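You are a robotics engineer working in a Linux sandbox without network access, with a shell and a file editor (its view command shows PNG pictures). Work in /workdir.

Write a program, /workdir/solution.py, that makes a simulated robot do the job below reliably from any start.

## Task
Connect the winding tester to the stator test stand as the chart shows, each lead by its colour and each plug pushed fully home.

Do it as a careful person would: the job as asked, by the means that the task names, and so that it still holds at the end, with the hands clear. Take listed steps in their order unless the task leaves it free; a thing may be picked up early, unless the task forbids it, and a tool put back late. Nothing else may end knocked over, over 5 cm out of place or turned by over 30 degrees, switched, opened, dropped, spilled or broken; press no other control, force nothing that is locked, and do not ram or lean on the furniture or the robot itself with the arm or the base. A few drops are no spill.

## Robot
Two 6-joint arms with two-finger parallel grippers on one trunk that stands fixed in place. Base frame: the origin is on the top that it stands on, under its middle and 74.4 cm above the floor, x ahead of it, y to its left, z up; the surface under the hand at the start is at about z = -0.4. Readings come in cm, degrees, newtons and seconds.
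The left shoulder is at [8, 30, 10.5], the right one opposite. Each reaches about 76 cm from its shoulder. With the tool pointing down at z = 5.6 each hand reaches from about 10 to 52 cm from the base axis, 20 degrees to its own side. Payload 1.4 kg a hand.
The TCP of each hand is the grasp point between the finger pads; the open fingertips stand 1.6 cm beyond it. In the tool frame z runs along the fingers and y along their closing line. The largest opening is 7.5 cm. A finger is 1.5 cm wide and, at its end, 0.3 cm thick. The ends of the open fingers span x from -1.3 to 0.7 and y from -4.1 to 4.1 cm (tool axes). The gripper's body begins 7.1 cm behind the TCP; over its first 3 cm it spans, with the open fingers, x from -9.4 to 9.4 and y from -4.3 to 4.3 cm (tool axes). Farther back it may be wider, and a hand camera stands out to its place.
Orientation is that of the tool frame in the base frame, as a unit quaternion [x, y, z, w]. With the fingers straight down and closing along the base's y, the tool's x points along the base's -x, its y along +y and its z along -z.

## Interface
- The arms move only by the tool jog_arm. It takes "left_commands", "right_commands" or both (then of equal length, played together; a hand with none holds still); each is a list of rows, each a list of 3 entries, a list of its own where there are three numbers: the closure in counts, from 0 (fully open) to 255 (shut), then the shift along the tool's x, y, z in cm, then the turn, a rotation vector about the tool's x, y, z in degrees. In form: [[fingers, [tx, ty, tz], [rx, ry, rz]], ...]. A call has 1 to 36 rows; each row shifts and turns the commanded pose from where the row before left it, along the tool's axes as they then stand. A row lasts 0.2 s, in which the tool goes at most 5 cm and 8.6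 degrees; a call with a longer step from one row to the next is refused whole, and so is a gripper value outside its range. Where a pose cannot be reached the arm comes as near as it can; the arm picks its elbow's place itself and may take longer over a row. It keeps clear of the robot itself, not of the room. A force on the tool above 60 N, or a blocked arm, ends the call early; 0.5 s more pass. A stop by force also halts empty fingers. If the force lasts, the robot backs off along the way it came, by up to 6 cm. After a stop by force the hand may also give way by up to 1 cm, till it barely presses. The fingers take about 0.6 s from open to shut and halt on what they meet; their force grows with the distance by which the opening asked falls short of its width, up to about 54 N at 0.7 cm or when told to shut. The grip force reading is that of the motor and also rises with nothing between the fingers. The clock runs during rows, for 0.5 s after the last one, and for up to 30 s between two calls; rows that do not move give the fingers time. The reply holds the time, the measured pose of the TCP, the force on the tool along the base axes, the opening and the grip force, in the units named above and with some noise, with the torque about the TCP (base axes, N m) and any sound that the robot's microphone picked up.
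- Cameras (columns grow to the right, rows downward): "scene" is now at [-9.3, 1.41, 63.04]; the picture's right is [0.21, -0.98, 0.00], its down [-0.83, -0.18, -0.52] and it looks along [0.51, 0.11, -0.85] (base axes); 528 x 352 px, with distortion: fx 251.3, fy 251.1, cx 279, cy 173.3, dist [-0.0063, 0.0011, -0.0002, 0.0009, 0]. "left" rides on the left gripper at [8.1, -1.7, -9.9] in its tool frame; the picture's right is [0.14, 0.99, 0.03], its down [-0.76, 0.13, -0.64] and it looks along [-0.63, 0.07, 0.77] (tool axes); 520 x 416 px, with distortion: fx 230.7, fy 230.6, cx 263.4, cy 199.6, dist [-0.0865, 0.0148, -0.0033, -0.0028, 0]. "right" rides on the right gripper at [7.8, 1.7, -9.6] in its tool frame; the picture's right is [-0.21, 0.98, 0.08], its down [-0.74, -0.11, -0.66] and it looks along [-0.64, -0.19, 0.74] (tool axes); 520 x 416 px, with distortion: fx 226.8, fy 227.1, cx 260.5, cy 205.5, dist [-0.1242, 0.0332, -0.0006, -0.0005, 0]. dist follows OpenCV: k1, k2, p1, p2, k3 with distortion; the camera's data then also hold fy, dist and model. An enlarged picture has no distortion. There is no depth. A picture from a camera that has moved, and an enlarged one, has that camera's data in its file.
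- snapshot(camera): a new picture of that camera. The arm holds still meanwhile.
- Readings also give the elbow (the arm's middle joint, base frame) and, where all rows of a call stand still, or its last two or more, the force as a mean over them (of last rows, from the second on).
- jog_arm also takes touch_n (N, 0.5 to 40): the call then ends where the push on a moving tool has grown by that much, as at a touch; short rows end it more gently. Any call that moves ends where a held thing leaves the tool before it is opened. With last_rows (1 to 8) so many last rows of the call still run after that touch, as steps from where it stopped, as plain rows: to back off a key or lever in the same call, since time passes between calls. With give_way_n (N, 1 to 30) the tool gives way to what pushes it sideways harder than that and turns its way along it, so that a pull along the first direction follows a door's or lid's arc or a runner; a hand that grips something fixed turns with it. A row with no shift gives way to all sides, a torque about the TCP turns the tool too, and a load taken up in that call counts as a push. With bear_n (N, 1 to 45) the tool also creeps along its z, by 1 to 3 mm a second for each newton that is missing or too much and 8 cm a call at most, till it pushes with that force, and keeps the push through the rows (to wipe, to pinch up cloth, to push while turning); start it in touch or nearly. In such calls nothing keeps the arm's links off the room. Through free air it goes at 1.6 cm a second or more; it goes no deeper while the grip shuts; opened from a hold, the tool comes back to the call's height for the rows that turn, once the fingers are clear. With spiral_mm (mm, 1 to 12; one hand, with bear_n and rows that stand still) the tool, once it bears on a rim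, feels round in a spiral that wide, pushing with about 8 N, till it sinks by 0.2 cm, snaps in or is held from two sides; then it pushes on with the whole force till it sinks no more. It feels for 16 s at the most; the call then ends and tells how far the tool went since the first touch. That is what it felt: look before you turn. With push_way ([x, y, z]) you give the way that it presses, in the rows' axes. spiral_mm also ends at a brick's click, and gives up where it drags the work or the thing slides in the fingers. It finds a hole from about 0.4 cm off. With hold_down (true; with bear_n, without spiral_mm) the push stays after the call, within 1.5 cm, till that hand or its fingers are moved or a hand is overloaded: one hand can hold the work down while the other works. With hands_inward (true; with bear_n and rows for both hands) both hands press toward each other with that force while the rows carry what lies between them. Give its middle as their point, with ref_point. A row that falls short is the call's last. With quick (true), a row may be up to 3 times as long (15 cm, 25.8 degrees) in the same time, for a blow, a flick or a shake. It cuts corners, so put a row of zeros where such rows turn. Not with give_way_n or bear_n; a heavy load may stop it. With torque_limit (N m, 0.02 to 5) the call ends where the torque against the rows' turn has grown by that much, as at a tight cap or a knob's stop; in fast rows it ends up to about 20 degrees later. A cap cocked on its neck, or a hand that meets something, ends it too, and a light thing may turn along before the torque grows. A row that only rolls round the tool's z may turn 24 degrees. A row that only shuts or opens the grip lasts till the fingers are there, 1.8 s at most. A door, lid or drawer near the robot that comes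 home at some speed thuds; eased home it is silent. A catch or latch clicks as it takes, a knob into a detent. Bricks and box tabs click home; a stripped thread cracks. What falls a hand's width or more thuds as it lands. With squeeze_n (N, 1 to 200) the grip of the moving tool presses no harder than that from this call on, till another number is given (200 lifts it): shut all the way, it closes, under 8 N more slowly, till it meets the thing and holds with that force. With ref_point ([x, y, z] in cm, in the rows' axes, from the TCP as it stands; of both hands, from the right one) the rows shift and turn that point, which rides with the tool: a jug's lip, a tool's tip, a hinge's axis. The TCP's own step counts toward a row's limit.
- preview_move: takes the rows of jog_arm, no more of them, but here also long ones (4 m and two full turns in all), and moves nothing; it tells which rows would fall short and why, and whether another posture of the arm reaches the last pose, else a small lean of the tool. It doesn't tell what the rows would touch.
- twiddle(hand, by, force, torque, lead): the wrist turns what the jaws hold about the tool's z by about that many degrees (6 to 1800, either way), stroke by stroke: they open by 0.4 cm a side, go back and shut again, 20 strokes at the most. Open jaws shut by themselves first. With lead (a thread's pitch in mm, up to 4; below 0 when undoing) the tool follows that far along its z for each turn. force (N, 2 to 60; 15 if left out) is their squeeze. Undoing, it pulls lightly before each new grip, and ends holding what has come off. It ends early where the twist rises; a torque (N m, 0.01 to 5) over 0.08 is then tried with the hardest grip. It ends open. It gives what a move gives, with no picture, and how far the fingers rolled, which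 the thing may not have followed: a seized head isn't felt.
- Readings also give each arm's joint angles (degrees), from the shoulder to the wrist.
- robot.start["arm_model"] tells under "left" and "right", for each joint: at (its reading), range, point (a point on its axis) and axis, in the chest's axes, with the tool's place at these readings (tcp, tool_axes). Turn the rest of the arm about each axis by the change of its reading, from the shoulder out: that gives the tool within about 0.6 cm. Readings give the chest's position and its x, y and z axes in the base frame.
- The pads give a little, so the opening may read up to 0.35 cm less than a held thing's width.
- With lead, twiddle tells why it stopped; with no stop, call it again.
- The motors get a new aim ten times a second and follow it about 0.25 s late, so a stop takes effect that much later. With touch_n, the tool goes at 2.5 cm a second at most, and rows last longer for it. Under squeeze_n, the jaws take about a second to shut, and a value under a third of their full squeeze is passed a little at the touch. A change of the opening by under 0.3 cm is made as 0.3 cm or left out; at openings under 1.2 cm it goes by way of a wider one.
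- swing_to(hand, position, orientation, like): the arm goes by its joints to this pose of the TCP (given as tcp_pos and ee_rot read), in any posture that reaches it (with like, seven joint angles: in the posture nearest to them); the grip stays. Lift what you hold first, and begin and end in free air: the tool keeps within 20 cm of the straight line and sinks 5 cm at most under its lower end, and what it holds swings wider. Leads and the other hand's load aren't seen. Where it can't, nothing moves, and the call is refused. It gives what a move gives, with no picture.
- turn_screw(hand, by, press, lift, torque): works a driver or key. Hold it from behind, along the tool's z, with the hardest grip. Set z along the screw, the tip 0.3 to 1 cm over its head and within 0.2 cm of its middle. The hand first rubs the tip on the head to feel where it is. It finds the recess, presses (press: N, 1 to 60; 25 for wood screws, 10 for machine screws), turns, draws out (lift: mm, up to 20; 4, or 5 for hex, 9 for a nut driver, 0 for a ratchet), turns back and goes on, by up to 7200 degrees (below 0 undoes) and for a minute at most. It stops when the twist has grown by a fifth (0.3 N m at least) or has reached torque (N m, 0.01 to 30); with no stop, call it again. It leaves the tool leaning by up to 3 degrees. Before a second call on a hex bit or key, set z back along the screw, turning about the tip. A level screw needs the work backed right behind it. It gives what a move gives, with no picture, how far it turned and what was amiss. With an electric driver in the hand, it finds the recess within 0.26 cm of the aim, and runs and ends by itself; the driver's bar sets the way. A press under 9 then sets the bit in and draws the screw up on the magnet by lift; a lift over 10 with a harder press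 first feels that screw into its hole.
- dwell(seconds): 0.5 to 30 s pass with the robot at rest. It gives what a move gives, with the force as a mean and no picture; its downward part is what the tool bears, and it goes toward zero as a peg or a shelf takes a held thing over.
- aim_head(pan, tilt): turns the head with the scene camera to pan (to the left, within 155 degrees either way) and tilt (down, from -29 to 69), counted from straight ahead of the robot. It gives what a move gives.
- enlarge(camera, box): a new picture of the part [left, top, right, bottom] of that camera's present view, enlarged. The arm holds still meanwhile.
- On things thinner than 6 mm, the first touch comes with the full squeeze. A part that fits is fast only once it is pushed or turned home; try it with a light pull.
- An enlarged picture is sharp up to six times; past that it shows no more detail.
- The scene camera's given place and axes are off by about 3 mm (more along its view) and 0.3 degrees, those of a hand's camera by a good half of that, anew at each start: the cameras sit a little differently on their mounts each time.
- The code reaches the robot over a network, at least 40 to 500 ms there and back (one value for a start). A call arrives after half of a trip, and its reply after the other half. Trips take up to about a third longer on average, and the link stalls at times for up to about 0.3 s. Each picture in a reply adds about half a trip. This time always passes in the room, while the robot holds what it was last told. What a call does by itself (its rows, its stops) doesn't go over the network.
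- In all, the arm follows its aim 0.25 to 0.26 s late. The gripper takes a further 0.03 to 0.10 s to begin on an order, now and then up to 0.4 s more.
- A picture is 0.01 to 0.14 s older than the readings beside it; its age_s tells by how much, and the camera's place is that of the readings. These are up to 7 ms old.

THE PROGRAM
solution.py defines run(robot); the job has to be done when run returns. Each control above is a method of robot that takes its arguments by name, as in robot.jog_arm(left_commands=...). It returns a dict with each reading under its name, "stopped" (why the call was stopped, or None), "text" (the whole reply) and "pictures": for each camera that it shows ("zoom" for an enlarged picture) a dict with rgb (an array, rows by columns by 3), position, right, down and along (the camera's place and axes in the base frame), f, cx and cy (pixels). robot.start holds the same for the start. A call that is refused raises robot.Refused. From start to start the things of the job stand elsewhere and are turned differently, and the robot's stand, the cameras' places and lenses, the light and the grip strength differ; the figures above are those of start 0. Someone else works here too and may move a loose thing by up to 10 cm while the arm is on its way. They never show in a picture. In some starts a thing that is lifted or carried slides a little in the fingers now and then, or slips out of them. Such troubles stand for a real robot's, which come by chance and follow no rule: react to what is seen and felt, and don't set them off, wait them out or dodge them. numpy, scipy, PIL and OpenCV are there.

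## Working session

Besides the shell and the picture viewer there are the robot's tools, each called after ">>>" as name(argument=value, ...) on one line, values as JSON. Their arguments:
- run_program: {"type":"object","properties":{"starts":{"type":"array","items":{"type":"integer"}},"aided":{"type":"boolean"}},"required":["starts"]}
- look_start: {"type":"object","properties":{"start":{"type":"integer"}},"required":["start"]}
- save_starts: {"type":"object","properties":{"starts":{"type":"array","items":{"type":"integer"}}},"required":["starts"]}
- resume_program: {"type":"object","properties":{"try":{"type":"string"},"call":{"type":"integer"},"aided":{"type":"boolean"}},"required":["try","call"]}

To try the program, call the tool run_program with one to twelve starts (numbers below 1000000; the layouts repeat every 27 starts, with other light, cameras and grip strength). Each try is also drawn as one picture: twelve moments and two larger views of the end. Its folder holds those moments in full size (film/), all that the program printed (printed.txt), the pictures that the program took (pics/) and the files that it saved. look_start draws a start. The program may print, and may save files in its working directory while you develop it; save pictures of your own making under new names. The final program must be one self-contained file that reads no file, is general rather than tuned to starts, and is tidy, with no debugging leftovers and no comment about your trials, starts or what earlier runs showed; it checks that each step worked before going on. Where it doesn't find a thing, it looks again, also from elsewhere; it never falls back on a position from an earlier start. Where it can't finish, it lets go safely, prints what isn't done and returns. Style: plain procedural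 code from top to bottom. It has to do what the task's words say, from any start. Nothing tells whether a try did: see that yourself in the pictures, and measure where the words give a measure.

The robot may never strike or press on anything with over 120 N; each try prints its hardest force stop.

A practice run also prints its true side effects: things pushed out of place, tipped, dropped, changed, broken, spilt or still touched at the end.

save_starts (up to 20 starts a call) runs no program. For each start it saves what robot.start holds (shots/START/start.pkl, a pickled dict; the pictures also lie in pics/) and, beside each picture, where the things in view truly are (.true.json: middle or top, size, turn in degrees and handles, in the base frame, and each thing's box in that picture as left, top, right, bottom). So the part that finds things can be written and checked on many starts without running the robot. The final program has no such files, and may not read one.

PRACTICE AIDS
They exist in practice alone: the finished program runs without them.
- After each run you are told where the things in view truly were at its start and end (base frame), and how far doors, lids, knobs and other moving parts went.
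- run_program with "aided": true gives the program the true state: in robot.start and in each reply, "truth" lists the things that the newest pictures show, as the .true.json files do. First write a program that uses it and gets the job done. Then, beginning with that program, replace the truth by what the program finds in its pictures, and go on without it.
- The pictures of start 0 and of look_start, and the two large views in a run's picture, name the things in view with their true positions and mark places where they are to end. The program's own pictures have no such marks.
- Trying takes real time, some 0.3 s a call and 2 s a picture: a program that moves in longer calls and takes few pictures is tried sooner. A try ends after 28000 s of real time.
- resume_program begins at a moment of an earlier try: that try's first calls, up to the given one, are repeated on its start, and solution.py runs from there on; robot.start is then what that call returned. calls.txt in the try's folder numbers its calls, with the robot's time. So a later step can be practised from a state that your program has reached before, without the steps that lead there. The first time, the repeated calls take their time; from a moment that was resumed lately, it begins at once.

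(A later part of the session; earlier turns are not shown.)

```bash
cd /workdir && cat parts/50_looking.py parts/60_handling.py
```

```text
# ---------------------------------------------------------------- looking

def snapshot(cell, camera):
    view = as_view(cell["robot"].snapshot(camera=camera)["pictures"][camera])
    view["id"] = STAT["pics"]  #DBG
    if camera in HANDS:
        view["pose"] = chain(tool_pose(cell, camera), cell[camera]["mount"])
    cell["lenses"][camera] = view
    return view


def close_up(cell, camera, point, span):
    """An enlarged picture that shows span cm from side to side round a point."""
    lens = cell["lenses"][camera]
    if camera in HANDS:
        lens = {**lens, "pose": chain(tool_pose(cell, camera), cell[camera]["mount"])}
    size = np.array(lens["image"].shape[1::-1])
    depth = max((point - lens["pose"][0]) @ lens["pose"][1][:, 2], 1.0)
    box = np.ceil(size * np.clip(span * lens["f"][0] / depth / size[0], 1 / 6, 0.9))
    corner = np.clip(project(lens, point) - box / 2, 0, size - box).round()
    reply = cell["robot"].enlarge(camera=camera, box=np.r_[corner, corner + box].astype(int).tolist())
    view = as_view(reply["pictures"]["zoom"])
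    view["id"] = STAT["pics"]  #DBG
    return {**view, "pose": lens["pose"]}


def scan_bench(cell):
    """Enlarged pictures of the head camera that together show the whole work place."""
    return [close_up(cell, "scene", np.array([x, y, cell["table"]]), 52) for x in (43, 19) for y in (32, 0, -32)]


def survey_devices(cell, views):
    """Finds both devices in the head camera's pictures. False if one is missing."""
    found = find_socket_rows(cell, views)
    for kind, device in found.items():
        if measure_panel(cell, device, close_up(cell, "scene", device["pose"][0] + UP, 31)):
            cell["devices"][kind] = device
    if len(cell["devices"]) < 2:
        return False
    cell["scale"] = np.mean([device["scale"] for device in cell["devices"].values()])
    return True


def follow_device(cell, device):
    """Finds a device again, also if it has been moved. Gives a close view in its panel's frame, or None."""
    for shift in sorted(itertools.product((0, -5, 5, -10, 10), repeat=2), key=np.linalg.norm):
        guess = shifted(device["pose"], [*shift, 0])
        view = close_up(cell, "scene", guess[0] + UP, 31)
        camera = locate_camera({**device, "pose": guess}, view, 2.0)
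        if camera:
            sockets = socket_places(device)
            seen = project({**view, "pose": camera}, sockets)

            def misfit(spot):
                return (project(view, place(panel_pose(cell, *spot, device["scale"]), sockets)) - seen).ravel()

            spot = least_squares(misfit, [*guess[0][:2], heading(guess[1][:, 0])]).x
            note("follow", device["kind"], shift, spot, STAT)  #DBG
            device["pose"] = panel_pose(cell, *spot, device["scale"])
            return {**view, "pose": chain(invert(device["pose"]), view["pose"])}
    note("follow FAILED", device["kind"])  #DBG
    return None


def behind_something(cell, point):
    """Whether the head camera sees a device or the robot on its way to this point."""
    eye = cell["lenses"]["scene"]["pose"][0]
    return room_at(cell, point + np.outer(np.linspace(0, 0.25, 30), eye - point)).min() < -0.2


def map_leads(cell):
    """Maps where each colour shows on the bench."""
    image, seen = table_map(scan_bench(cell), lying_height(cell))
    cell["maps"] = {colour: likeness(blur(image, 1.0), colour) * seen for colour in COLOURS}
    keep_map(image)  #DBG


def room_on_bench(cell, colour):
    """A map of how far it is to the nearest lead of another colour. Small dark patches are shadows."""
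    shown = {name: cell["maps"][name] > 0.5 for name in COLOURS}
    own = ndimage.binary_dilation(shown.pop(colour), iterations=2)
    if "black" in shown:
        patches, _ = ndimage.label(ndimage.binary_opening((cell["maps"]["black"] > 0.8) & ~own, np.ones((2, 2))))
        shown["black"] = (patches > 0) & (np.bincount(patches.ravel())[patches] > 1.5 * MAP_RES ** 2)
    return ndimage.distance_transform_edt(own | ~np.any(list(shown.values()), axis=0)).astype(np.float32) / MAP_RES


def likely_plugs(cell, colour):
    return [(score, pose) for score, pose in plug_candidates(cell["maps"][colour], lying_height(cell))
            if not behind_something(cell, pose[0])]


def loose_plugs(cell, colour, count):
    """Poses of up to count plugs of a colour that lie on the bench."""
    found = []
    for score, guess in likely_plugs(cell, colour)[:6]:
        if sum(merit > 1.7 for merit, _ in found) == count:
            break
        view = close_up(cell, "scene", guess[0], 20)
        pose, quality = fit_plug(cell, view, colour, guess, [0.5, 0.5, 0.02, 3, 3, 10], 0.6)
        note("candidate", colour, pose[0], heading(pose[1][:, 0]), score, quality)  #DBG
        found.append((score + quality, level(pose)))
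    return [pose for merit, pose in sorted(found, key=lambda each: -each[0])[:count] if merit > 1.3]


def sight_panel(cell, hand, device):
    """The panel's pose as this hand's camera sees it, or None."""
    view = snapshot(cell, hand)
    camera = locate_camera(device, view, 1.0)
    if not camera: note("NO PANEL", STAT)  #DBG
    return camera and chain(view["pose"], invert(camera))


def calibrate(cell, hand):
    """Shows the panels to the hand's camera from several sides, to learn where the hand truly is."""
    arm = cell[hand]
    arm["opening"] = FULL_OPENING
    far, near = sorted(cell["devices"].values(), key=lambda device: SIDE[hand] * device["pose"][0][1])
    for device, back, aside, up, yaw, tilt in ((near, 11, 0, 9, 0, 20), (near, 10, 6, 5, -25, 25), (near, 7, 0, 4, 0, 38),
                                               (near, 10, -6, 5, 25, 25), (far, 9, 5, 6, -25, 38)):
        pose = np.array([-back, SIDE[hand] * aside, up]), hand_axes(SIDE[hand] * yaw, tilt)
        if travel(cell, hand, chain(device["pose"], pose)):
            camera = locate_camera(device, snapshot(cell, hand), 1.5 if arm["sightings"] else 5.0)
            note("sighting", hand, camera is not None, STAT)  #DBG
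            if camera:
                add_sighting(cell, hand, chain(device["pose"], camera))
    return len(arm["sightings"]) > 1


# ---------------------------------------------------------------- picking up and laying down
# A grip is the tool's pose in the frame of a plug that lies on the bench.

def grip_pose(cell, axes, along, above):
    """The grip whose fingertips lie that far along the plug, and that far above the bench."""
    tips = np.array([FINGER_CORNER + [-x, side * (PICK_OPENING / 2 + 0.3), 0]
                     for x in (0, FINGER_SLOPE[1][0]) for side in (-1, 1)]) @ axes.T
    middle = tips.mean(0)
    return np.array([along - middle[0], -middle[1], above - PLUG_HALF[2] * cell["scale"] - tips[:, 2].min()]), axes


def plugging_grip(cell):
    """Leaning back so far that the gripper stays behind the plug's front."""
    return grip_pose(cell, hand_axes(0, PLUGGING_TILT), 0.0, 0.22)


def ease(cell, hand, tools):
    """For each pose of the tool, from 0 to 1, how easily the hand gets there; below 0 if it doesn't."""
    joints, room = solve(cell[hand]["fitted"], tools)
    return np.minimum(np.minimum((room - 3) / 12, (clearance(cell, hand, joints, PICK_OPENING) - 0.3) / 1.5), 1)


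def ready_to_plug(cell, hand, colour, plug):
    """Whether the hand can take the plug with the plugging grip where it lies."""
    tool = chain(plug, plugging_grip(cell))
    around = place(plug, list(itertools.product(np.arange(-2, 2.1, 0.5), np.arange(-1.5, 1.6, 0.5), [0])))
    room = sample(room_on_bench(cell, colour), map_pixels(around)).min()
    note("ready?", ease(cell, hand, [tool, shifted(tool, HOVER * UP)]), room)  #DBG
    return room > 0.4 and ease(cell, hand, [tool, shifted(tool, HOVER * UP)]).min() > 0.2


def choose_grip(cell, wanted, colour, plug):
    """Merit, hand and grip of the best way to pick a plug up, the wanted hand first; None if there's none."""
    styles = np.array(list(itertools.product((0, 180), (-28, -14, 0, 14, 28, 42), (-24, -12, 0, 12, 24),
                                             (-0.8, 0, 0.8))))
    grips = [grip_pose(cell, hand_axes(flip, tilt, lean), along, max(0.45 - abs(lean) / 45, 0.05))
             for flip, tilt, lean, along in styles]
    tools = [chain(plug, grip) for grip in grips]
    fingers = np.array(list(itertools.product((-0.4, 0, 0.4), (-1.5, -1.1, 0, 1.1, 1.5), [0])))
    spots = place(plug, fingers + np.outer(styles[:, 3], [1, 0, 0])[:, None])
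    room = sample(room_on_bench(cell, colour), map_pixels(spots))
    merits = 2 * np.minimum(room, 0.4).mean(1) - np.abs(styles - [0, 8, 0, 0]) @ [0.004, 0.012, 0.04, 0.15]
    options = []
    for hand in HANDS:
        easy = np.minimum(ease(cell, hand, tools), ease(cell, hand, [raised(tool, HOVER) for tool in tools]))
        options += [(merit + each - 1.5 * (hand != wanted), hand, grip)
                    for merit, each, grip in zip(merits, easy, grips) if each > 0]
    if options: note("grip", [(o[0], o[1], styles[[g is o[2] for g in grips]]) for o in [max(options, key=lambda o: o[0])]])  #DBG
    return max(options, key=lambda option: option[0], default=None)


def raised(tool, height):
    """The tool drawn up from a plug, without brushing it sideways."""
    across = tool[1][:, 1]
    return shifted(tool, height * unit(UP - across[2] * across))


def choose_spot(cell, hand, wanted, colour, plug, held, margin):
    """A free place to lay a plug so that the wanted hand can take it for plugging.

    The cable turns the plug back a little, so it is turned margin degrees farther than needed."""
    side, was = SIDE[wanted], heading(plug[1][:, 0])
    grid = np.array(list(itertools.product(np.arange(15, 42, 2.5), side * np.arange(-21, 40, 2.5),
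                                           np.arange(-90, 91, 15))))
    positions, axes = np.c_[grid[:, :2], np.full(len(grid), plug[0][2])], turn(np.outer(grid[:, 2], UP))
    around = np.array(list(itertools.product(np.arange(-4, 3.1), (-1.5, 0, 1.5), [0])))
    around = positions[:, None] + around @ axes.transpose(0, 2, 1)
    free = np.minimum(sample(room_on_bench(cell, colour), map_pixels(around)), room_at(cell, around) - 2).min(1)
    pivots = positions - 8 * axes[:, :, 0]
    cost = (1.5 * np.maximum(2.5 - free, 0) + 0.012 * np.abs(wrap(grid[:, 2] - was))
            + 0.08 * np.linalg.norm(pivots - place(plug, [-8, 0, 0]), axis=1))
    for device in cell["devices"].values():
        if colour in device["plugged"]:
            anchor = place(device["pose"], socket_places(device)[device["sockets"][colour]] - [6, 0, 0])
            span = np.linalg.norm(positions - 4 * axes[:, :, 0] - anchor, axis=1)
            cost += np.maximum(span - 0.8 * CABLE_LENGTH * cell["scale"], 0)
    cost += 0.1 * np.maximum((pivots - place(plug, [-8, 0, 0])) @ plug[1][:, 0], 0)
    best = np.argsort(cost)[:1500]
    spots = list(zip(positions[best], axes[best]))
    sprung = [nudge(spot, [0, 0, 0, 0, 0, np.sign(was) * margin]) for spot in spots]
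    laying = ease(cell, hand, [shifted(chain(spot, invert(held)), rise * UP) for rise in (0, HOVER) for spot in spots])
    taking = ease(cell, wanted, [chain(spot, plugging_grip(cell)) for spot in spots + sprung])
    astray = 0.1 * np.linalg.norm(grid[best] - [30, 22 * side, 0], axis=1) / 3
    cost = (cost[best] + 100 * (laying.reshape(2, -1).min(0) < 0.15)
            + (4 + astray) * (taking.reshape(2, -1).min(0) < 0.4))
    note("spot", grid[best][cost.argmin()], cost.min(), free[best][cost.argmin()])  #DBG
    return spots[cost.argmin()] if cost.min() < 100 else plug


def sight_plug(cell, hand, colour, guess, search, turns=(0,)):
    """The pose of a lying plug in the hand camera's picture, or None."""
    view = close_up(cell, hand, guess[0], 6 + 3 * search)
    doubt = [0.4 + search / 2] * 3 + [2, 2, 3 + 2 * search]
    for yaw in turns:
        pose, quality = fit_plug(cell, view, colour, nudge(guess, [0, 0, 0, 0, 0, yaw]), doubt, search)
        note("sight", colour, search, yaw, "off", chain(invert(guess), pose)[0], turn_vector(guess[1].T @ pose[1]), quality)  #DBG
        if quality > 0.45:
            return level(pose)
    return None


def holds_plug(cell, hand):
    """Whether the fingers stand as wide as one plug."""
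    return -0.3 < cell["reply"][f"{hand}_width"] - 2 * PLUG_HALF[1] * cell["scale"] < 0.15


def take(cell, hand, colour, plug, grip):
    """Picks a plug up and tells where it lay, or None if it isn't in the hand."""
    arm = cell[hand]
    arm["opening"] = PICK_OPENING + 1.0
    if not travel(cell, hand, raised(chain(plug, grip), HOVER)):
        return None
    plug = sight_plug(cell, hand, colour, plug, 2.0, (0, -15, 15))
    if not plug or not glide(cell, hand, raised(chain(plug, grip), 2.0), within=0.15):
        return None
    plug = sight_plug(cell, hand, colour, plug, 0.8)
    arm["opening"] = PICK_OPENING
    if plug and glide(cell, hand, chain(plug, grip), 0.7, within=0.12):
        plug = sight_plug(cell, hand, colour, plug, 0.5) or plug
        position, axes = chain(invert(tool_pose(cell, hand)), plug)
        ahead = unit(axes[:, 0] * [1, 0, 1])
        arm["held"] = position * [1, 0, 1], np.array([ahead, np.sign(axes[1, 1]) * np.array([0, 1, 0]),
                                                      np.sign(axes[1, 1]) * np.cross(ahead, [0, 1, 0])]).T
        note("rel", chain(invert(plug), tool_pose(cell, hand))[0] - grip[0], cell["reply"][hand + "_contact_force"])  #DBG
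        set_fingers(cell, hand, 0.0)
        if holds_plug(cell, hand) and glide(cell, hand, raised(tool_pose(cell, hand), HOVER)) and holds_plug(cell, hand):
            return plug
    note("TAKE FAILED", cell["reply"][hand + "_width"])  #DBG
    let_go(cell, hand)
    return None


def let_go(cell, hand):
    set_fingers(cell, hand, PICK_OPENING)
    cell[hand]["held"] = None
    glide(cell, hand, raised(tool_pose(cell, hand), HOVER))


def lay_down(cell, hand, spot):
    goal = chain(spot, invert(cell[hand]["held"]))
    if travel(cell, hand, shifted(goal, HOVER * UP), 2.5):
        glide(cell, hand, goal, 1.0)
    let_go(cell, hand)
```

```bash
cd /workdir && cat parts/20_panels.py; cat dev/build.py dev/prelude.py dev/lg.sh dev/fits.py dev/pics.py dev/pre.py dev/lay.py
```

```text
# ---------------------------------------------------------------- the two panels
# A panel's frame lies at its middle socket: x into the device, y to the left, z up.

def socket_places(device):
    return np.outer(np.arange(2, -3, -1) * SOCKET_PITCH * device["scale"], [0, 1, 0])


def panel_pose(cell, x, y, yaw, scale):
    return np.array([x, y, cell["table"] + SOCKET_HEIGHT * scale]), turn([0, 0, yaw])


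def find_socket_rows(cell, views):
    """Rough poses of the devices, from rows of five evenly spaced discs."""
    height = cell["table"] + SOCKET_HEIGHT
    image, seen = table_map(views, height)
    image = np.log(blur(image, 0.8) + 12)
    steps = np.array([np.roll(image, np.round(5.0 * way).astype(int), (0, 1))
                      - np.roll(image, np.round(11.0 * way).astype(int), (0, 1)) for way in circle(12)])
    mean = steps.mean(0)
    contrast = np.linalg.norm(mean, axis=-1)
    spread = np.sort(np.linalg.norm(steps - mean, axis=-1), axis=0)[:10].mean(0)
    score = contrast / (contrast + 3 * spread + 0.15) * seen
    peaks = (score == ndimage.maximum_filter(score, 15)) & (score > 0.42)
    spots = map_points(height)[peaks]
    near = ndimage.maximum_filter(score, 3)
    found = {}
    for first, last in itertools.permutations(spots, 2):
        across = first - last
        scale = np.linalg.norm(across) / (4 * SOCKET_PITCH)
        if not 0.85 < scale < 1.1 or abs(across[0]) > 1.2 * across[1]:
            continue
        pixels = map_pixels(np.linspace(first, last, 5))
        scores = np.sort(sample(near, pixels))
        kind = "stand" if sample(mean, pixels).mean() > 0 else "tester"
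        if scores[1] > 0.42 and scores.mean() > found.get(kind, {"score": 0})["score"]:
            middle = (first + last) / 2
            found[kind] = {"kind": kind, "score": scores.mean(), "scale": scale, "plugged": {},
                           "pose": panel_pose(cell, middle[0], middle[1], heading(across) - 90, scale)}
    return found


def panel_grid(device, margin=0.0):
    """Points of the panel's face in its own frame, as the rows and columns of a picture."""
    half = round(DEVICE_WIDTH / 2 * device["scale"] * PRINT_RES)
    top = round((PANEL_HEIGHT[device["kind"]] - SOCKET_HEIGHT) * device["scale"] * PRINT_RES)
    bottom = round(SOCKET_HEIGHT * device["scale"] * PRINT_RES)
    extra = round(margin * PRINT_RES)
    z, y = np.mgrid[top + extra:-bottom - extra - 1:-1, half + extra:-half - extra - 1:-1] / PRINT_RES
    return np.stack([np.zeros_like(y), y, z], -1)


def panel_pixels(grid, points):
    return (grid[0, 0, 1:] - np.asarray(points)[..., 1:]) * PRINT_RES


def disc_centre(image, guess, radius):
    """Centre of the disc whose rim lies about that far from the guess, and how unround it is."""
    ways = circle(48)
    radii = np.arange(0.62 * radius, 1.38 * radius, 0.5)
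    profile = sample(image, guess + ways[:, None] * radii[:, None])
    slope = np.linalg.norm(np.gradient(profile, axis=1), axis=-1)
    best = slope[:, 1:-1].argmax(1) + 1
    each = np.arange(len(ways))
    rim = ways * (radii[best] + 0.5 * peak_offset(*(slope[each, best + k] for k in (-1, 0, 1))))[:, None]
    fit = least_squares(lambda c: np.linalg.norm(rim - c[:2], axis=1) - c[2], [0, 0, radius],
                        loss="cauchy", f_scale=0.7)
    return guess + fit.x[:2], np.median(np.abs(fit.fun))


def measure_panel(cell, device, view):
    """Refines a device's pose in a close picture and keeps its print. False if it doesn't fit."""
    for _ in range(3):
        grid = panel_grid(device)
        image = blur(resample(view, place(device["pose"], grid))[0], 1.0)
        discs = [disc_centre(image, guess, DISC_RADIUS * device["scale"] * PRINT_RES)
                 for guess in panel_pixels(grid, socket_places(device))]
        centres = np.array([np.r_[0, grid[0, 0, 1:] - centre / PRINT_RES] for centre, _ in discs])
        seen = project(view, place(device["pose"], centres))

        def misfit(guess):
            sockets = place(panel_pose(cell, *guess), socket_places({"scale": guess[3]}))
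            return (project(view, sockets) - seen).ravel()

        fit = least_squares(misfit, [*device["pose"][0][:2], heading(device["pose"][1][:, 0]), device["scale"]])
        device.update(pose=panel_pose(cell, *fit.x), scale=fit.x[3])
    grid = panel_grid(device)
    image, inside = resample(view, place(device["pose"], grid))
    note("panel", device["kind"], fit.x, np.abs(fit.fun).max(), max(d[1] for d in discs))  #DBG
    if np.abs(fit.fun).max() > 1.0 or max(unround for _, unround in discs) > 0.8:
        return False
    sockets = panel_pixels(grid, socket_places(device)).round().astype(int)
    allowed = np.zeros(image.shape[:2], np.uint8)
    allowed[22:-22, 22:-22] = inside[22:-22, 22:-22] > 16
    for socket in sockets:
        cv2.circle(allowed, socket.tolist(), 24, 0, -1)
    corners = cv2.goodFeaturesToTrack(blur(image.mean(-1), 1.5), 70, 0.02, 13, mask=allowed, blockSize=15)
    marks = [(*socket, 22) for socket in sockets] + [(*corner, 14) for corner in corners[:, 0].astype(int)]
    device.update(print=image, marks=marks)
    return True


def match_scores(image, device, mark, reach):
    """Correlation of one patch of the print with a picture of the panel that has a margin of reach."""
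    column, row, half = mark
    rows, columns = device["print"].shape[:2]
    top, bottom = max(row - half, 0), min(row + half + 1, rows)
    left, right = max(column - half, 0), min(column + half + 1, columns)
    return cv2.matchTemplate(image[top:bottom + 2 * reach, left:right + 2 * reach],
                             blur(device["print"], 1.0)[top:bottom, left:right], cv2.TM_CCOEFF_NORMED)


def match_marks(device, view, camera, reach):
    """For each mark of the print: its place on the panel and its correlation round where it should show."""
    image, inside = resample({**view, "pose": camera}, panel_grid(device, reach / PRINT_RES))
    image[inside < 0] = image.mean((0, 1))
    image = blur(image, 1.0) + np.indices(image.shape).sum(0).astype(np.float32) % 2
    grid = panel_grid(device)
    return (np.array([grid[row, column] for column, row, _ in device["marks"]]),
            np.array([match_scores(image, device, mark, reach) for mark in device["marks"]]))


def fit_camera(view, camera, expected, points, shifts, noise):
    """The camera pose that explains marks seen shifted on the panel, held loosely to the expected one."""
    seen = project({**view, "pose": camera}, points - np.c_[np.zeros(len(shifts)), shifts] / PRINT_RES)
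    per_cm = view["f"][0] / np.linalg.norm(points - camera[0], axis=1, keepdims=True)

    def misfit(change):
        pose = nudge(camera, change)
        error = (project({**view, "pose": pose}, points) - seen) / per_cm / noise
        return np.r_[error.ravel(), gap(expected[0], pose) / expected[1]]

    fit = least_squares(misfit, np.zeros(6), loss="soft_l1")
    fit = least_squares(misfit, fit.x, loss="cauchy", f_scale=1.5)
    return nudge(camera, fit.x), np.linalg.norm(fit.fun[:-6].reshape(-1, 2), axis=1) * noise


def locate_camera(device, view, doubt):
    """Pose of a hand's camera in the panel's frame, found from the print, or None.

    doubt is how many degrees the view's own pose may be off."""
    camera = chain(invert(device["pose"]), view["pose"])
    expected = camera, np.r_[[5.0] * 3, [doubt] * 3]
    reach = 90
    points, scores = match_marks(device, view, camera, reach)
    votes = ndimage.maximum_filter(np.clip(scores - 0.55, 0, 1) ** 2, (1, 7, 7))[:, ::2, ::2]
    spread = -(points - points.mean(0))[:, 1:] * PRINT_RES
    best = 0, None
    for slant, stretch in itertools.product(np.arange(-5, 6) * 0.025, np.arange(-3, 4) * 0.03):
        shifts = stretch * spread + slant * spread[:, ::-1] * [-1, 1]
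        total = sum(np.roll(vote, -np.round(shift[::-1] / 2).astype(int), (0, 1))
                    for vote, shift in zip(votes, shifts))
        if total.max() > best[0]:
            best = total.max(), shifts + 2 * np.array(np.unravel_index(total.argmax(), total.shape))[::-1] - reach
    if best[1] is None:
        return None
    camera, _ = fit_camera(view, camera, expected, points, best[1], 0.5)
    for reach, noise in ((12, 0.08), (6, 0.03), (4, 0.02)):
        points, scores = match_marks(device, view, camera, reach)
        kept, shifts = [], []
        for point, score in zip(points, scores):
            row, column = np.unravel_index(score.argmax(), score.shape)
            if score.max() > 0.78 and 0 < row < 2 * reach and 0 < column < 2 * reach:
                kept.append(point)
                shifts.append([column - reach + peak_offset(*score[row, column - 1:column + 2]),
                               row - reach + peak_offset(*score[row - 1:row + 2, column])])
        if len(kept) < 5:
            return None
        camera, errors = fit_camera(view, camera, expected, np.array(kept), np.array(shifts), noise)
    good = np.array(kept)[errors < 0.06]
    STAT.update(marks=len(points), kept=len(kept), good=len(good), med=round(float(np.median(errors)), 3))  #DBG
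    return camera if len(good) >= max(5, 0.6 * len(kept)) and np.ptp(good[:, 1]) > 3.5 else None


import sys,glob
# build.py [final | dev] [file.py ...] ["python line" ...]
args=sys.argv[1:]
s=''.join(open(f).read() for f in sorted(glob.glob('/workdir/parts/*.py')))
if 'final' in args: s=''.join(l for l in s.splitlines(True) if not l.rstrip().endswith('#DBG')).rstrip()+'\n'
else:
    s+=''.join(open(f).read() for f in args if f.endswith('.py'))
    s+=open('/workdir/dev/prelude.py').read()
    s+=''.join(a+'\n' for a in args if '=' in a)
compile(s,'solution.py','exec'); open('/workdir/solution.py','w').write(s); print(args,len(s.splitlines()),'lines')
import pickle as _pk, time as _tm, traceback as _tb
np.set_printoptions(precision=2,suppress=True,linewidth=250)
STAT={'calls':0,'pics':0}; _KEPT=[]; _ST={'t':0.0,'truth':{}}
def _fmt(a): return f'{a:.2f}' if isinstance(a,(float,np.floating)) else str(a)
def note(*a):
    _ST['f'].write(f"[{STAT['calls']} {_ST['t']:.0f}s] "+' '.join(_fmt(x) for x in a)+'\n'); _ST['f'].flush()
def _slim(x):
    if isinstance(x,dict): return {k:_slim(v) for k,v in x.items() if k!='image'}
    return x
def keep(kind,**k): _KEPT.append(dict(_slim(k),kind=kind,call=STAT['calls']))
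class _Proxy:
    def __init__(s,r): s._r=r; s.start=r.start; s.Refused=r.Refused
    def __getattr__(s,n):
        def f(**k):
            STAT['calls']+=1
            o=getattr(s._r,n)(**k); _ST['t']=o.get('time_s',_ST['t'])
            STAT['pics']+=bool(o.get('pictures'))
            T=o.get('truth')
            if T and o.get('pictures'): _ST['truth']=T['things'] if isinstance(T,dict) else T
            return o
        return f
_run=run
def run(robot):
    _ST['f']=open('log.txt','w'); t=_tm.time()
    try: _run(_Proxy(robot))
    except Exception: note(_tb.format_exc()); print(_tb.format_exc()[-600:])
    note('END real',_tm.time()-t,'cpu',_tm.process_time())
    _pk.dump(_KEPT,open('kept.pkl','wb'))
MAXR=[99]
def checkpoint(cell):
    STAT['round']=STAT.get('round',0)+1
    note('#### ROUND',STAT['round'],{k:d['plugged'] for k,d in cell['devices'].items()})
    _pk.dump({k:v for k,v in cell.items() if k not in('robot','maps')},open(f"cell_{STAT['calls']}.pkl",'wb'))
    return STAT['round']>MAXR[0]
def keep_map(image): cv2.imwrite(f"map_{STAT['calls']:04d}.jpg",image[...,::-1].astype(np.uint8))
def amend(**k): _KEPT[-1].update(k)
ONLY=[]; FIRST=[]
#!/bin/bash
# lg.sh run from to [extra exclusion]
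awk -F'[[ ]' -v a=$2 -v b=$3 '{if ($0 ~ /^\[[0-9]+ /) c=$2+0} c>=a && c<=b' runs/$1/log.txt | grep -vE "drive|settle|travel|arm fit|sighting|follow t|follow s${4:+|$4}" | sed -E 's/  +/ /g; s/np.float64//g; s/array//g' | cut -c1-170
exec(open('/workdir/dev/pre.py').read())
# fits.py cols size run:lo-hi ... [expr]
cols,size=int(sys.argv[1]),int(sys.argv[2]); ims=[];labs=[]
def refit(k):
    if not os.environ.get('REFIT'): return k
    p,q=fit_plug({'scale':k['scale']},k['view'],k['colour'],k['guess'],k['doubt'],k['search'])
    if unit(p[0]-k['view']['pose'][0])@p[1][:,0]>.89: fit_pitch({'scale':k['scale']},k['view'],p,4)
    return dict(KEPT[-1],call=k['call'],q=f"{q:.2f} {chain(invert(k['guess']),p)[0]}")
ex=[a for a in sys.argv[3:] if "k[" in a]
for a in sys.argv[3:]:
    if a in ex: continue
    r,rng=a.split(':')
    for d in sorted(glob.glob('runs/'+r)):
        KK=load_run(d)
        for part in rng.split(','):
            lo,hi=map(int,(part.split('-')*2)[:2] if '-' not in part else part.split('-'))
            for k in KK:
                if k['kind']=='fit' and lo<=k['call']<=hi and all(eval(e) for e in ex):
                    with_image(d,k['view']); k=refit(k); ims.append(draw_fit(k,size,2.2,.7)); labs.append(f"{d.split('start')[1]}:{k['call']} {k.get('q','')}")
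mont(ims,cols,'view/m1.png',1,labs)
import sys,glob,os
sys.path.insert(0,'/workdir/dev')
from mont import mont
import cv2,numpy as np
# pics.py run cols scale call call ... (r suffix: turn by 180)
d=sys.argv[1]
calls=[int(l.split()[0]) for l in open(d+'/calls.txt') if 'snap' in l or 'enl' in l]
F=sorted([f for f in glob.glob(d+'/pics/*.png') if not os.path.basename(f).startswith('000_')],key=lambda f:int(os.path.basename(f).split('_')[0]))
ims=[];labs=[]
for a in sys.argv[4:]:
    r=a.endswith('r'); a=a.rstrip('r'); lo,hi=(map(int,a.split('-')) if '-' in a else (int(a),int(a)))
    for c in calls:
        if lo<=c<=hi and calls.index(c)<len(F):
            im=cv2.imread(F[calls.index(c)]); im=(255*(im/255)**.75).astype(np.uint8); ims.append(im[::-1,::-1] if r else im); labs.append(c)
mont(ims,int(sys.argv[2]),'/workdir/view/m2.png',float(sys.argv[3]),labs)
import pickle,sys,json,os,glob,time
sys.path.insert(0,'/workdir/dev')
import numpy as np, cv2
from mont import mont
np.set_printoptions(precision=2,suppress=True,linewidth=200)
STAT={}; VERB=[True]; KEPT=[]
def note(*a):
    if VERB[0]: print(*a)
def keep(kind,**k): KEPT.append(dict(k,kind=kind))
for f in sorted(glob.glob('/workdir/parts/*.py')): exec(compile(open(f).read(),f,'exec'))
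def bgr(im): return np.ascontiguousarray(np.clip(im,0,255).astype(np.uint8)[...,::-1])
def draw_fit(k,size=240,span=3.2,gain=1.0):
    v=k['view']; c=project(v,k['pose'][0]); per=v['f'][0]/((k['pose'][0]-v['pose'][0])@v['pose'][1][:,2]); z=size/(2*span*per)
    M=np.array([[z,0,size/2-z*c[0]],[0,z,size/2-z*c[1]]])
    im=bgr(255*(np.clip(cv2.warpAffine(v['image'],M,(size,size),flags=cv2.INTER_CUBIC),0,255)/255)**gain); T=lambda p:tuple(((np.asarray(p)*z+M[:,2])*16).round().astype(int).tolist())
    pts,_=outline(v,k['pose'],plug_cloud(k['scale']))
    for p in project(v,place(k['pose'],pts)): cv2.circle(im,T(p),8,(255,255,255),-1,cv2.LINE_AA,4)
    for p,w in zip(k['edges'],k['weight']):
        if w>.3: cv2.circle(im,T(p),8,(255,0,255),-1,cv2.LINE_AA,4)
    cv2.circle(im,T(project(v,place(k['pose'],[(PLUG_HALF[0]+PIN_LENGTH)*k['scale'],0,0]))),32,(255,255,0),1,cv2.LINE_AA,4)
    return im
def load_run(d):
    K=pickle.load(open(d+'/kept.pkl','rb'))
    return K
def pic_file(d,i):
    return sorted([f for f in glob.glob(d+'/pics/*.png') if not os.path.basename(f).startswith('000_')],key=lambda f:int(os.path.basename(f).split('_')[0]))[i-1]
def with_image(d,v):
    if 'image' not in v: v['image']=cv2.imread(pic_file(d,v['id']))[...,::-1].astype(np.float32)
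    return v
def keep_map(image): pass
def checkpoint(cell): pass
def amend(**k): KEPT[-1].update(k)
def true_things(s):
    out={}
    for c in ('scene','left','right'):
        for t in json.load(open(f'/workdir/shots/{s}/pics/000_{c}.true.json'))['things']:
            out[(t['name'],tuple(t['centre']))]=t
    return list(out.values())
def true_cell(s):
    st=pickle.load(open(f'/workdir/shots/{s}/start.pkl','rb')); T=true_things(s)
    cell={'reply':st,'devices':{},'snaps':0,'lenses':{c:as_view(p) for c,p in st['pictures'].items()}}
    for h in HANDS: cell[h]=new_arm(st,h)
    cell['table']=min(t['foot_top_z'][0] for t in T if t['name'].endswith('plug'))
    for t in T:
        k={'winding tester':'tester','stator test stand':'stand'}.get(t['name'])
        if k:
            sc=max(t['size'][:2])/24; yaw=t['yaw']+90; c=np.array(t['centre'])-turn([0,0,yaw])[:,0]*6.5*sc
            cell['scale']=sc; cell['devices'][k]=dict(kind=k,scale=sc,plugged={},pose=panel_pose(cell,c[0],c[1],yaw,sc),hand='left' if k=='tester' else 'right',sockets=dict(zip(COLOURS,range(5) if k=='tester' else (1,2,3,4,0))),tilt=t.get('tilt'))
    return cell,T
LAYOUTS=list(range(16))+[43]+list(range(17,27))
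```

```bash
cd /workdir && for n in 0 5 11; do echo "=== $n"; dev/lg.sh 017_start$n 0 999 "sight|candidate|ready|line|rel |gauge|panel |pitch|hold |grip|spot|hands" | cut -c1-140 | head -75; done
```

```text
=== 0
[38 62s] #### ROUND 1 {'tester': {}, 'stand': {}}
[48 62s] == RELAY black left for left
[62 96s] #### ROUND 2 {'tester': {}, 'stand': {}}
[73 98s] == PLUG black tester
[79 114s] TAKE FAILED 3.57
[81 119s] SETBACK black
[81 119s] #### ROUND 3 {'tester': {}, 'stand': {}}
[92 121s] == PLUG black tester
[98 138s] TAKE FAILED 3.57
[100 142s] SETBACK black
[100 142s] #### ROUND 4 {'tester': {}, 'stand': {}}
[111 145s] == PLUG blue tester
[125 176s] held blue [-0.05 0.16 -0. ] 0.77
[153 218s] FED blue tester guess [-0.2 0. 0. ] tip [0.54 0.01 0.06]
[156 224s] PUSH blue tester 4 [0.56 0.01 0.06] [-0.04 0.01 0.01] None False
[158 228s] PUSH blue tester 6 [0.57 0.01 0.07] [-0.04 0.01 -0.05] None False
[160 232s] PUSH blue tester 8 [0.71 0.01 0.06] [-0.08 -0. -0.01] None False
[162 237s] PUSH blue tester 10 [0.74 0.01 0.07] [-0.07 -0. -0.1 ] None False
[164 241s] PUSH blue tester 12 [0.94 0.01 0.06] [-0.07 -0.01 0.02] None False
[166 245s] PUSH blue tester 15 [1.11 0.01 0.06] [-0.06 0.03 -0.02] None False
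[168 250s] PUSH blue tester 18 [1.19 0.01 0.06] [-0.06 -0.01 -0.06] None False
[170 254s] PUSH blue tester 22 [1.2 0.01 0.05] [-0.11 -0.05 -0.11] None False
[172 264s] touch [0.36 0.48 0.15] [56.39 9.73 11.42]
[176 269s] PUSH blue tester 9 [1.2 0.01 0.05] [0.04 0.04 0.08] [56.36 10.52 11.46] False
[178 273s] PUSH blue tester 12 [1.2 0.01 0.05] [0.04 0.06 0.12] [56. 10.66 11.42] False
[180 277s] PUSH blue tester 15 [1.21 0.01 0.04] [0.02 0.02 0.04] [55.74 10.61 11.43] False
[182 282s] PUSH blue tester 18 [1.23 0.01 0.04] [0.03 0.04 0.03] [55.47 10.71 11.39] False
[184 286s] PUSH blue tester 22 [1.36 0.01 0.04] [ 0.14 0.13 -0.26] [55.04 10.85 11.4 ] False
[185 290s] SAYS heard: snap
[186 290s] PUSH blue tester 27 [1.58 0.02 0.04] [ 0.59 0.32 -1.33] [54.06 11.18 11.34] True
[186 290s] BIAS blue left [-0.14 0.02 0.04]
[187 290s] held blue [-0.09 -0.02 0.03] 0.69
[189 298s] PLUGGED blue tester True
[192 304s] #### ROUND 5 {'tester': {'blue': True}, 'stand': {}}
[194 307s] seat tester blue -0.22 [ 2.19 -0.12 -0. ] 0.54
[203 307s] == RELAY red left for left
[219 344s] #### ROUND 6 {'tester': {'blue': True}, 'stand': {}}
[221 347s] seat tester blue -0.21 [ 2.4 -0.09 -0.06] 0.54
[230 347s] == PLUG red tester
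[242 374s] held red [-0.12 0.12 0.01] 0.73
[270 418s] FED red tester guess [-0.17 0.01 0.02] tip [ 0.51 -0.03 0.07]
[273 423s] PUSH red tester 4 [ 0.53 -0.03 0.07] [-0.03 0.03 -0. ] None False
[275 428s] PUSH red tester 6 [ 0.55 -0.03 0.07] [-0.04 0.03 -0.01] None False
[277 432s] PUSH red tester 8 [ 0.6 -0.03 0.07] [-0.03 0.04 -0.02] None False
[279 436s] PUSH red tester 10 [ 0.72 -0.03 0.07] [-0.04 0.15 0.11] None False
[281 441s] PUSH red tester 12 [ 0.74 -0.03 0.07] [-0.04 0.13 0.09] None False
[283 445s] PUSH red tester 15 [ 0.92 -0.02 0.07] [ 0.13 0.1 -0.55] None False
[285 450s] PUSH red tester 18 [ 0.98 -0.01 0.06] [ 0.71 0.11 -2.12] None False
[287 460s] touch [0.38 0.74 0.24] [53.87 11.36 11.69]
[291 465s] PUSH red tester 9 [ 1. -0.03 0.06] [0.01 0.14 0.16] [53.96 12.83 11.87] False
[293 469s] PUSH red tester 12 [ 1.01 -0.02 0.06] [ 0.13 0.16 -0.14] [53.62 13.59 11.83] False
[295 474s] PUSH red tester 15 [ 1.03 -0.03 0.06] [ 0.14 0.12 -0.17] [53.37 14.35 11.81] False
[297 478s] PUSH red tester 18 [ 1.04 -0.02 0.06] [ 0.35 0.12 -0.79] [53.19 15.1 11.84] False
[299 483s] PUSH red tester 22 [ 1.06 -0.01 0.07] [ 1.66 -0.06 -3.54] [47.67 17.58 7.3 ] False
[301 492s] PLUGGED red tester False
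[304 498s] #### ROUND 7 {'tester': {'blue': True, 'red': False}, 'stand': {}}
[306 501s] seat tester blue -0.21 [ 2.8 -0.13 0. ] 0.68
[306 501s] seat tester red -0.25 [ 1.84 -0.29 0.31] 0.65
[315 501s] == RELAY yellow left for left
[331 540s] #### ROUND 8 {'tester': {'blue': True, 'red': False}, 'stand': {}}
[333 542s] seat tester blue -0.22 [ 2.62 -0.14 -0. ] 0.67
[333 542s] seat tester red -0.25 [ 2.14 -0.31 0.33] 0.66
[342 542s] == PLUG yellow tester
[356 574s] held yellow [-0.02 0.13 0.03] 0.69
[384 617s] FED yellow tester guess [-0.17 0.01 0.02] tip [ 0.71 -0.02 0.07]
[387 623s] PUSH yellow tester 4 [ 0.83 -0.02 0.07] [-0.03 0.03 -0.05] None False
[389 627s] PUSH yellow tester 6 [ 0.83 -0.02 0.08] [-0.03 0.01 -0.11] None False
[391 631s] PUSH yellow tester 8 [ 0.87 -0.02 0.08] [-0.02 0.05 -0.06] None False
[393 636s] PUSH yellow tester 10 [ 0.96 -0.02 0.07] [ 0. 0.09 -0.03] None False
[395 640s] PUSH yellow tester 12 [ 0.97 -0.02 0.07] [-0.01 0.05 -0.01] None False
[397 644s] PUSH yellow tester 15 [ 1.01 -0.02 0.08] [ 0.11 0.01 -0.51] None False
[399 649s] PUSH yellow tester 18 [ 1.04 -0.01 0.08] [ 0.48 0.01 -1.32] None False
[401 659s] touch [0.53 0.43 0.15] [58.03 9.26 11.54]
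[405 664s] PUSH yellow tester 9 [ 1.04 -0.01 0.07] [ 0.01 0.03 -0.02] [58.23 10.22 11.58] False
[407 668s] PUSH yellow tester 12 [ 1.04 -0.01 0.07] [0.04 0.12 0.03] [58.02 10.47 11.58] False
=== 5
[38 56s] #### ROUND 1 {'tester': {}, 'stand': {}}
[48 56s] == PLUG black tester
[54 69s] TAKE FAILED 3.60
[56 72s] SETBACK black
[56 72s] #### ROUND 2 {'tester': {}, 'stand': {}}
[67 75s] == PLUG black tester
[72 86s] TAKE FAILED 3.60
[74 90s] SETBACK black
[74 90s] #### ROUND 3 {'tester': {}, 'stand': {}}
[85 92s] == RELAY blue left for left
[101 124s] #### ROUND 4 {'tester': {}, 'stand': {}}
[112 127s] == PLUG blue tester
[125 151s] held blue [-0.08 0.3 0.01] 0.81
[153 188s] FED blue tester guess [-0.2 0. 0. ] tip [ 0.83 -0.04 0.04]
[156 193s] PUSH blue tester 4 [ 0.9 -0.04 0.04] [-0.04 -0.02 -0.03] None False
[158 197s] PUSH blue tester 6 [ 1.01 -0.04 0.04] [-0.06 -0.08 -0.12] None False
[160 201s] PUSH blue tester 8 [ 1.02 -0.04 0.04] [-0.06 -0.07 -0.13] None False
[162 205s] PUSH blue tester 10 [ 1.11 -0.04 0.04] [-0.06 -0.08 -0.15] None False
[163 209s] SAYS heard: snap
[164 209s] PUSH blue tester 12 [ 1.27 -0.04 0.04] [-0.07 -0.12 -0.21] None True
[164 209s] BIAS blue left [-0.48 -0.04 0.04]
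[165 209s] held blue [ 0.1 0.01 -0.01] 0.85
[165 209s] PLUGGED blue tester True
[168 215s] #### ROUND 5 {'tester': {'blue': True}, 'stand': {}}
[170 218s] seat tester blue -0.26 [ 1.06 -0.02 -0.08] 0.54
[179 218s] == PLUG red stand
[193 245s] held red [-0.07 0.32 -0.02] 0.87
[201 254s] FED red stand guess [-0.34 -0.02 0.02] tip [ 0.36 -0.01 0.05]
[204 258s] PUSH red stand 4 [0.41 0.01 0.05] [-0.06 -0.02 -0.09] None False
[206 262s] PUSH red stand 6 [0.79 0. 0.07] [-0.1 -0.06 -0.09] None False
[208 265s] PUSH red stand 8 [ 1.04 -0. 0.06] [-0.1 -0.07 -0.08] None False
[210 269s] PUSH red stand 10 [ 1.15 -0. 0.06] [-0.19 -0.15 -0.2 ] None False
[212 272s] PUSH red stand 12 [ 1.19 -0.01 0.05] [-0.21 -0.17 -0.25] None False
[214 276s] PUSH red stand 15 [ 1.19 -0.01 0.05] [-0.24 -0.2 -0.27] None False
[216 280s] PUSH red stand 18 [ 1.19 -0.01 0.04] [-0.23 -0.2 -0.27] None False
[218 283s] PUSH red stand 22 [ 1.19 -0.01 0.04] [-0.28 -0.24 -0.34] None False
[220 290s] touch [-0.18 -0. 0.06] [ 50.77 -12.34 15.48]
[224 294s] PUSH red stand 9 [ 1.19 -0.01 0.04] [0.02 0.02 0.04] [ 50.53 -12.23 15.45] False
[226 297s] PUSH red stand 12 [ 1.2 -0.01 0.04] [0.08 0.06 0.11] [ 50.56 -12.28 15.44] False
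[228 301s] PUSH red stand 15 [ 1.2 -0.01 0.04] [0.16 0.13 0.22] [ 50.56 -12.32 15.46] False
[230 304s] PUSH red stand 18 [ 1.21 -0.01 0.04] [0.17 0.14 0.26] [ 50.53 -12.25 15.47] False
[232 308s] PUSH red stand 22 [ 1.3 -0. 0.02] [ 0.22 0.11 -0.28] [ 50.64 -12.3 15.45] False
[233 310s] SAYS right hand out of reach, approached as far as the arm can: row 4 (row 4: the arm would meet the other arm; short by 0.4 cm a
[233 310s] SAYS heard: snap
[234 310s] PUSH red stand 27 [1.59 0.01 0.01] [ 1.29 0.72 -0.23] [ 50.27 -11.9 14.99] True
[234 310s] BIAS red left [-0.16 0.01 0.01]
[235 310s] held red [-0.33 -0.06 0.13] 0.68
[237 315s] SAYS right hand out of reach, approached as far as the arm can: row 10 (row 10: joint 4 at its end (1 is at the shoulder); short 
[237 315s] PLUGGED red stand True
[240 320s] #### ROUND 6 {'tester': {'blue': True}, 'stand': {'red': True}}
[242 325s] SAYS right hand out of reach, approached as far as the arm can: row 1 (row 1: joint 4 at its end (1 is at the shoulder); short by
[243 325s] seat tester blue -0.26 [-0.6 -0. -0.11] 0.48
[248 325s] seat stand red 0.05 [-13. -0.16 -0.25] 0.87
[256 325s] == PLUG yellow stand
[268 366s] TAKE FAILED 0.00
[270 372s] SETBACK yellow
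[270 372s] #### ROUND 7 {'tester': {'blue': True}, 'stand': {'red': True}}
[272 378s] SAYS right hand out of reach, approached as far as the arm can: row 1 (row 1: joint 4 at its end (1 is at the shoulder); short by
[273 378s] seat tester blue -0.26 [-0.36 -0. -0.11] 0.49
[274 378s] seat stand red 0.04 [-12.97 -0.13 -0.32] 0.83
[282 378s] == PLUG yellow stand
[294 418s] TAKE FAILED 0.00
[296 423s] SETBACK yellow
[296 423s] #### ROUND 8 {'tester': {'blue': True}, 'stand': {'red': True}}
[298 429s] SAYS right hand out of reach, approached as far as the arm can: row 1 (row 1: joint 4 at its end (1 is at the shoulder); short by
[299 429s] seat tester blue -0.26 [-0.16 0.01 -0.12] 0.51
[300 429s] seat stand red 0.04 [-12.98 -0.14 -0.34] 0.85
[308 429s] == RELAY green left for left
[319 460s] TAKE FAILED 0.00
[321 464s] SETBACK green
[321 464s] #### ROUND 9 {'tester': {'blue': True}, 'stand': {'red': True}}
[321 464s] END real 574.83 cpu 64.11
=== 11
[38 60s] #### ROUND 1 {'tester': {}, 'stand': {}}
[48 60s] == PLUG black tester
[59 85s] held black [ 0.01 -0.1 -0.22] 0.33
[70 102s] FED black tester guess [-0.2 0. 0. ] tip [ 0.43 -0. -0.62]
[73 107s] PUSH black tester 4 [ 0.46 -0.01 -0.64] [-0.04 0.01 -0.05] None False
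[75 111s] PUSH black tester 6 [ 0.5 -0.01 -0.63] [-0.04 0. -0.03] None False
[77 116s] PUSH black tester 8 [ 0.66 -0.01 -0.62] [-0.02 0.01 -0.01] None False
[79 120s] PUSH black tester 10 [ 0.68 -0.01 -0.62] [-0.03 -0. 0.01] None False
[81 124s] PUSH black tester 12 [ 0.68 -0.01 -0.62] [-0.02 0.01 -0.03] None False
[83 128s] PUSH black tester 15 [ 0.68 -0.01 -0.62] [-0.02 0.02 -0.01] None False
[85 132s] PUSH black tester 18 [ 0.7 -0.01 -0.62] [-0.02 0.02 0.02] None False
[87 137s] PUSH black tester 22 [ 0.7 -0.01 -0.62] [-0.03 -0.01 -0.03] None False
[89 146s] touch [0.36 0.49 0.5 ] [54.47 11.66 11.14]
[93 151s] PUSH black tester 9 [ 0.71 -0.01 -0.61] [-0.01 0. -0.01] [54.58 12.18 11.59] False
[95 155s] PUSH black tester 12 [ 0.71 -0.01 -0.61] [-0.01 -0.01 -0.01] [54.35 12.29 11.57] False
[97 159s] PUSH black tester 15 [ 0.71 -0.01 -0.61] [-0.01 -0.01 -0.02] [54.18 12.63 11.53] False
[99 164s] PUSH black tester 18 [ 0.73 -0.01 -0.61] [-0. 0.01 -0.05] [54.04 12.81 11.53] False
[101 168s] PUSH black tester 22 [ 0.76 -0.01 -0.61] [-0.06 -0.09 -0.19] [53.59 13.31 11.48] False
[103 172s] PUSH black tester 27 [ 0.79 -0.01 -0.61] [-0.09 -0.13 -0.23] [53.21 13.62 11.44] False
[105 176s] PUSH black tester 33 [ 0.88 -0.01 -0.61] [-0.08 -0.17 -0.21] [53.06 13.72 11.43] False
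[107 184s] PLUGGED black tester False
[110 190s] #### ROUND 2 {'tester': {'black': False}, 'stand': {}}
[112 193s] seat tester black -0.22 [ 0.96 -0. -0.17] 0.71
[121 193s] == PLUG blue tester
[134 221s] held blue [-0.24 -0.1 0.02] 0.70
[157 255s] FED blue tester guess [-0.2 0. 0. ] tip [ 0.81 -0. 0.02]
[160 260s] PUSH blue tester 4 [ 0.94 -0. 0.02] [-0.03 -0. -0.01] None False
[162 264s] PUSH blue tester 6 [ 1.04 -0. 0.02] [-0.05 -0.01 -0.02] None False
[164 268s] PUSH blue tester 8 [ 1.06 -0. 0.01] [-0.05 -0.01 -0.03] None False
[166 273s] PUSH blue tester 10 [ 1.17 -0. 0.01] [-0.03 0.01 0.01] None False
[167 277s] SAYS heard: snap
[168 277s] PUSH blue tester 12 [ 1.43 -0. 0.02] [-0.05 -0.02 -0.03] None True
[168 277s] BIAS blue left [-0.24 -0. 0.02]
[169 277s] held blue [-0.15 -0.02 0.17] 0.53
[169 277s] PLUGGED blue tester True
[172 283s] #### ROUND 3 {'tester': {'black': False, 'blue': True}, 'stand': {}}
[174 286s] seat tester black -0.24 [ 5.37 0.05 -0.25] 0.56
[174 286s] seat tester blue -0.22 [ 7.86 -0.04 -0.16] 0.46
[183 286s] == PLUG red tester
[196 316s] held red [-0.3 -0.09 0.07] 0.73
[224 357s] FED red tester guess [-0.22 -0. 0.01] tip [0.75 0.01 0.04]
[227 363s] PUSH red tester 4 [0.88 0.01 0.04] [-0.05 -0. -0.1 ] None False
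[229 367s] PUSH red tester 6 [0.97 0.01 0.04] [-0.02 0.01 -0.09] None False
[231 371s] PUSH red tester 8 [1.1 0. 0.04] [-0.04 -0.01 -0.1 ] None False
[233 375s] PUSH red tester 10 [1.13 0.01 0.04] [-0.03 -0.04 -0.16] None False
[235 380s] PUSH red tester 12 [1.11 0.02 0.04] [-0.01 -0.06 -0.19] None False
[237 384s] PUSH red tester 15 [1.1 0.02 0.03] [-0.02 -0.02 -0.17] None False
[239 388s] PUSH red tester 18 [1.11 0.01 0.03] [-0.03 -0.1 -0.28] None False
[241 392s] PUSH red tester 22 [1.26 0.02 0.03] [ 0.15 0.07 -0.69] None False
[243 402s] touch [0.75 0.67 0.62] [51.51 15.77 11.25]
[247 407s] PUSH red tester 9 [1.3 0. 0.03] [-0. 0.03 0.09] [52.21 16.93 11.75] False
[249 411s] PUSH red tester 12 [1.29 0.01 0.03] [0.01 0.04 0.11] [51.94 17.76 11.72] False
[251 416s] PUSH red tester 15 [1.3 0.01 0.03] [0.01 0. 0.08] [51.78 18.32 11.68] False
[253 420s] PUSH red tester 18 [1.34 0. 0.03] [-0.02 -0.02 0.12] [51.68 18.89 11.66] False
[254 424s] SAYS heard: snap
[255 424s] PUSH red tester 22 [1.47 0.02 0.02] [0.05 0.04 0.04] [51.41 19.72 11.63] True
[255 424s] BIAS red left [-0.2 0.02 0.02]
[256 424s] held red [-0.26 -0.03 0.12] 0.68
[258 433s] PLUGGED red tester True
[261 438s] #### ROUND 4 {'tester': {'black': False, 'blue': True, 'red': True}, 'stand': {}}
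[263 441s] seat tester black -0.25 [ 0.17 0.05 -0.16] 0.66
[263 441s] seat tester blue -0.22 [ 7.73 -0.05 -0.15] 0.49
[263 441s] seat tester red -0.23 [ 1.15 -0.05 -0.15] 0.64
[272 441s] == RELAY yellow left for left
[286 477s] #### ROUND 5 {'tester': {'black': False, 'blue': True, 'red': True}, 'stand': {}}
[288 480s] seat tester black -0.25 [-0.77 0.05 -0.12] 0.67
[288 480s] seat tester blue -0.21 [ 4.43 -0.08 -0.11] 0.49
[288 480s] seat tester red -0.22 [ 1.12 -0.08 -0.12] 0.63
[297 480s] == PLUG yellow tester
[309 508s] held yellow [-0.06 -0.1 -0. ] 0.73
[323 529s] FED yellow tester guess [-0.2 0. 0.02] tip [0.8 0. 0.1]
[326 534s] PUSH yellow tester 4 [ 0.86 -0. 0.1 ] [-0.04 0.01 -0.08] None False
[328 538s] PUSH yellow tester 6 [ 0.89 -0. 0.1 ] [-0.04 0.02 -0.08] None False
[330 542s] PUSH yellow tester 8 [0.95 0. 0.1 ] [-0.07 0.01 -0.05] None False
[332 547s] PUSH yellow tester 10 [1.01 0. 0.1 ] [-0.07 0.01 -0.05] None False
```

```bash
cd /workdir && ls runs/017_start0 | head -30; ls runs/017_start0/film | head -30; cat runs/017_start0/printed.txt | head; tail -3 runs/017_start0/calls.txt | cut -c1-300; ls runs/ | tail -20
```

```text
calls.txt
cell_100.pkl
cell_192.pkl
cell_219.pkl
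cell_304.pkl
cell_331.pkl
cell_38.pkl
cell_422.pkl
cell_62.pkl
cell_81.pkl
film
film.png
kept.pkl
log.txt
map_0046.jpg
map_0071.jpg
map_0090.jpg
map_0109.jpg
map_0201.jpg
map_0228.jpg
map_0313.jpg
map_0340.jpg
pics
printed.txt
solution.py
00_0s.png
01_23s.png
02_62s.png
03_86s.png
04_127s.png
05_159s.png
06_224s.png
07_282s.png
08_399s.png
09_495s.png
10_656s.png
11_704s.png
420 699.7 s jog_arm
421 701.4 s jog_arm
422 703.7 s jog_arm
008_start10
009_start0
010_start0
011_start0
012_start0
013_start0
014_start0
015_start0
016_start0
016_start14
016_start5
016_start7
017_start0
017_start10
017_start11
017_start14
017_start2
017_start23
017_start5
017_start6
```

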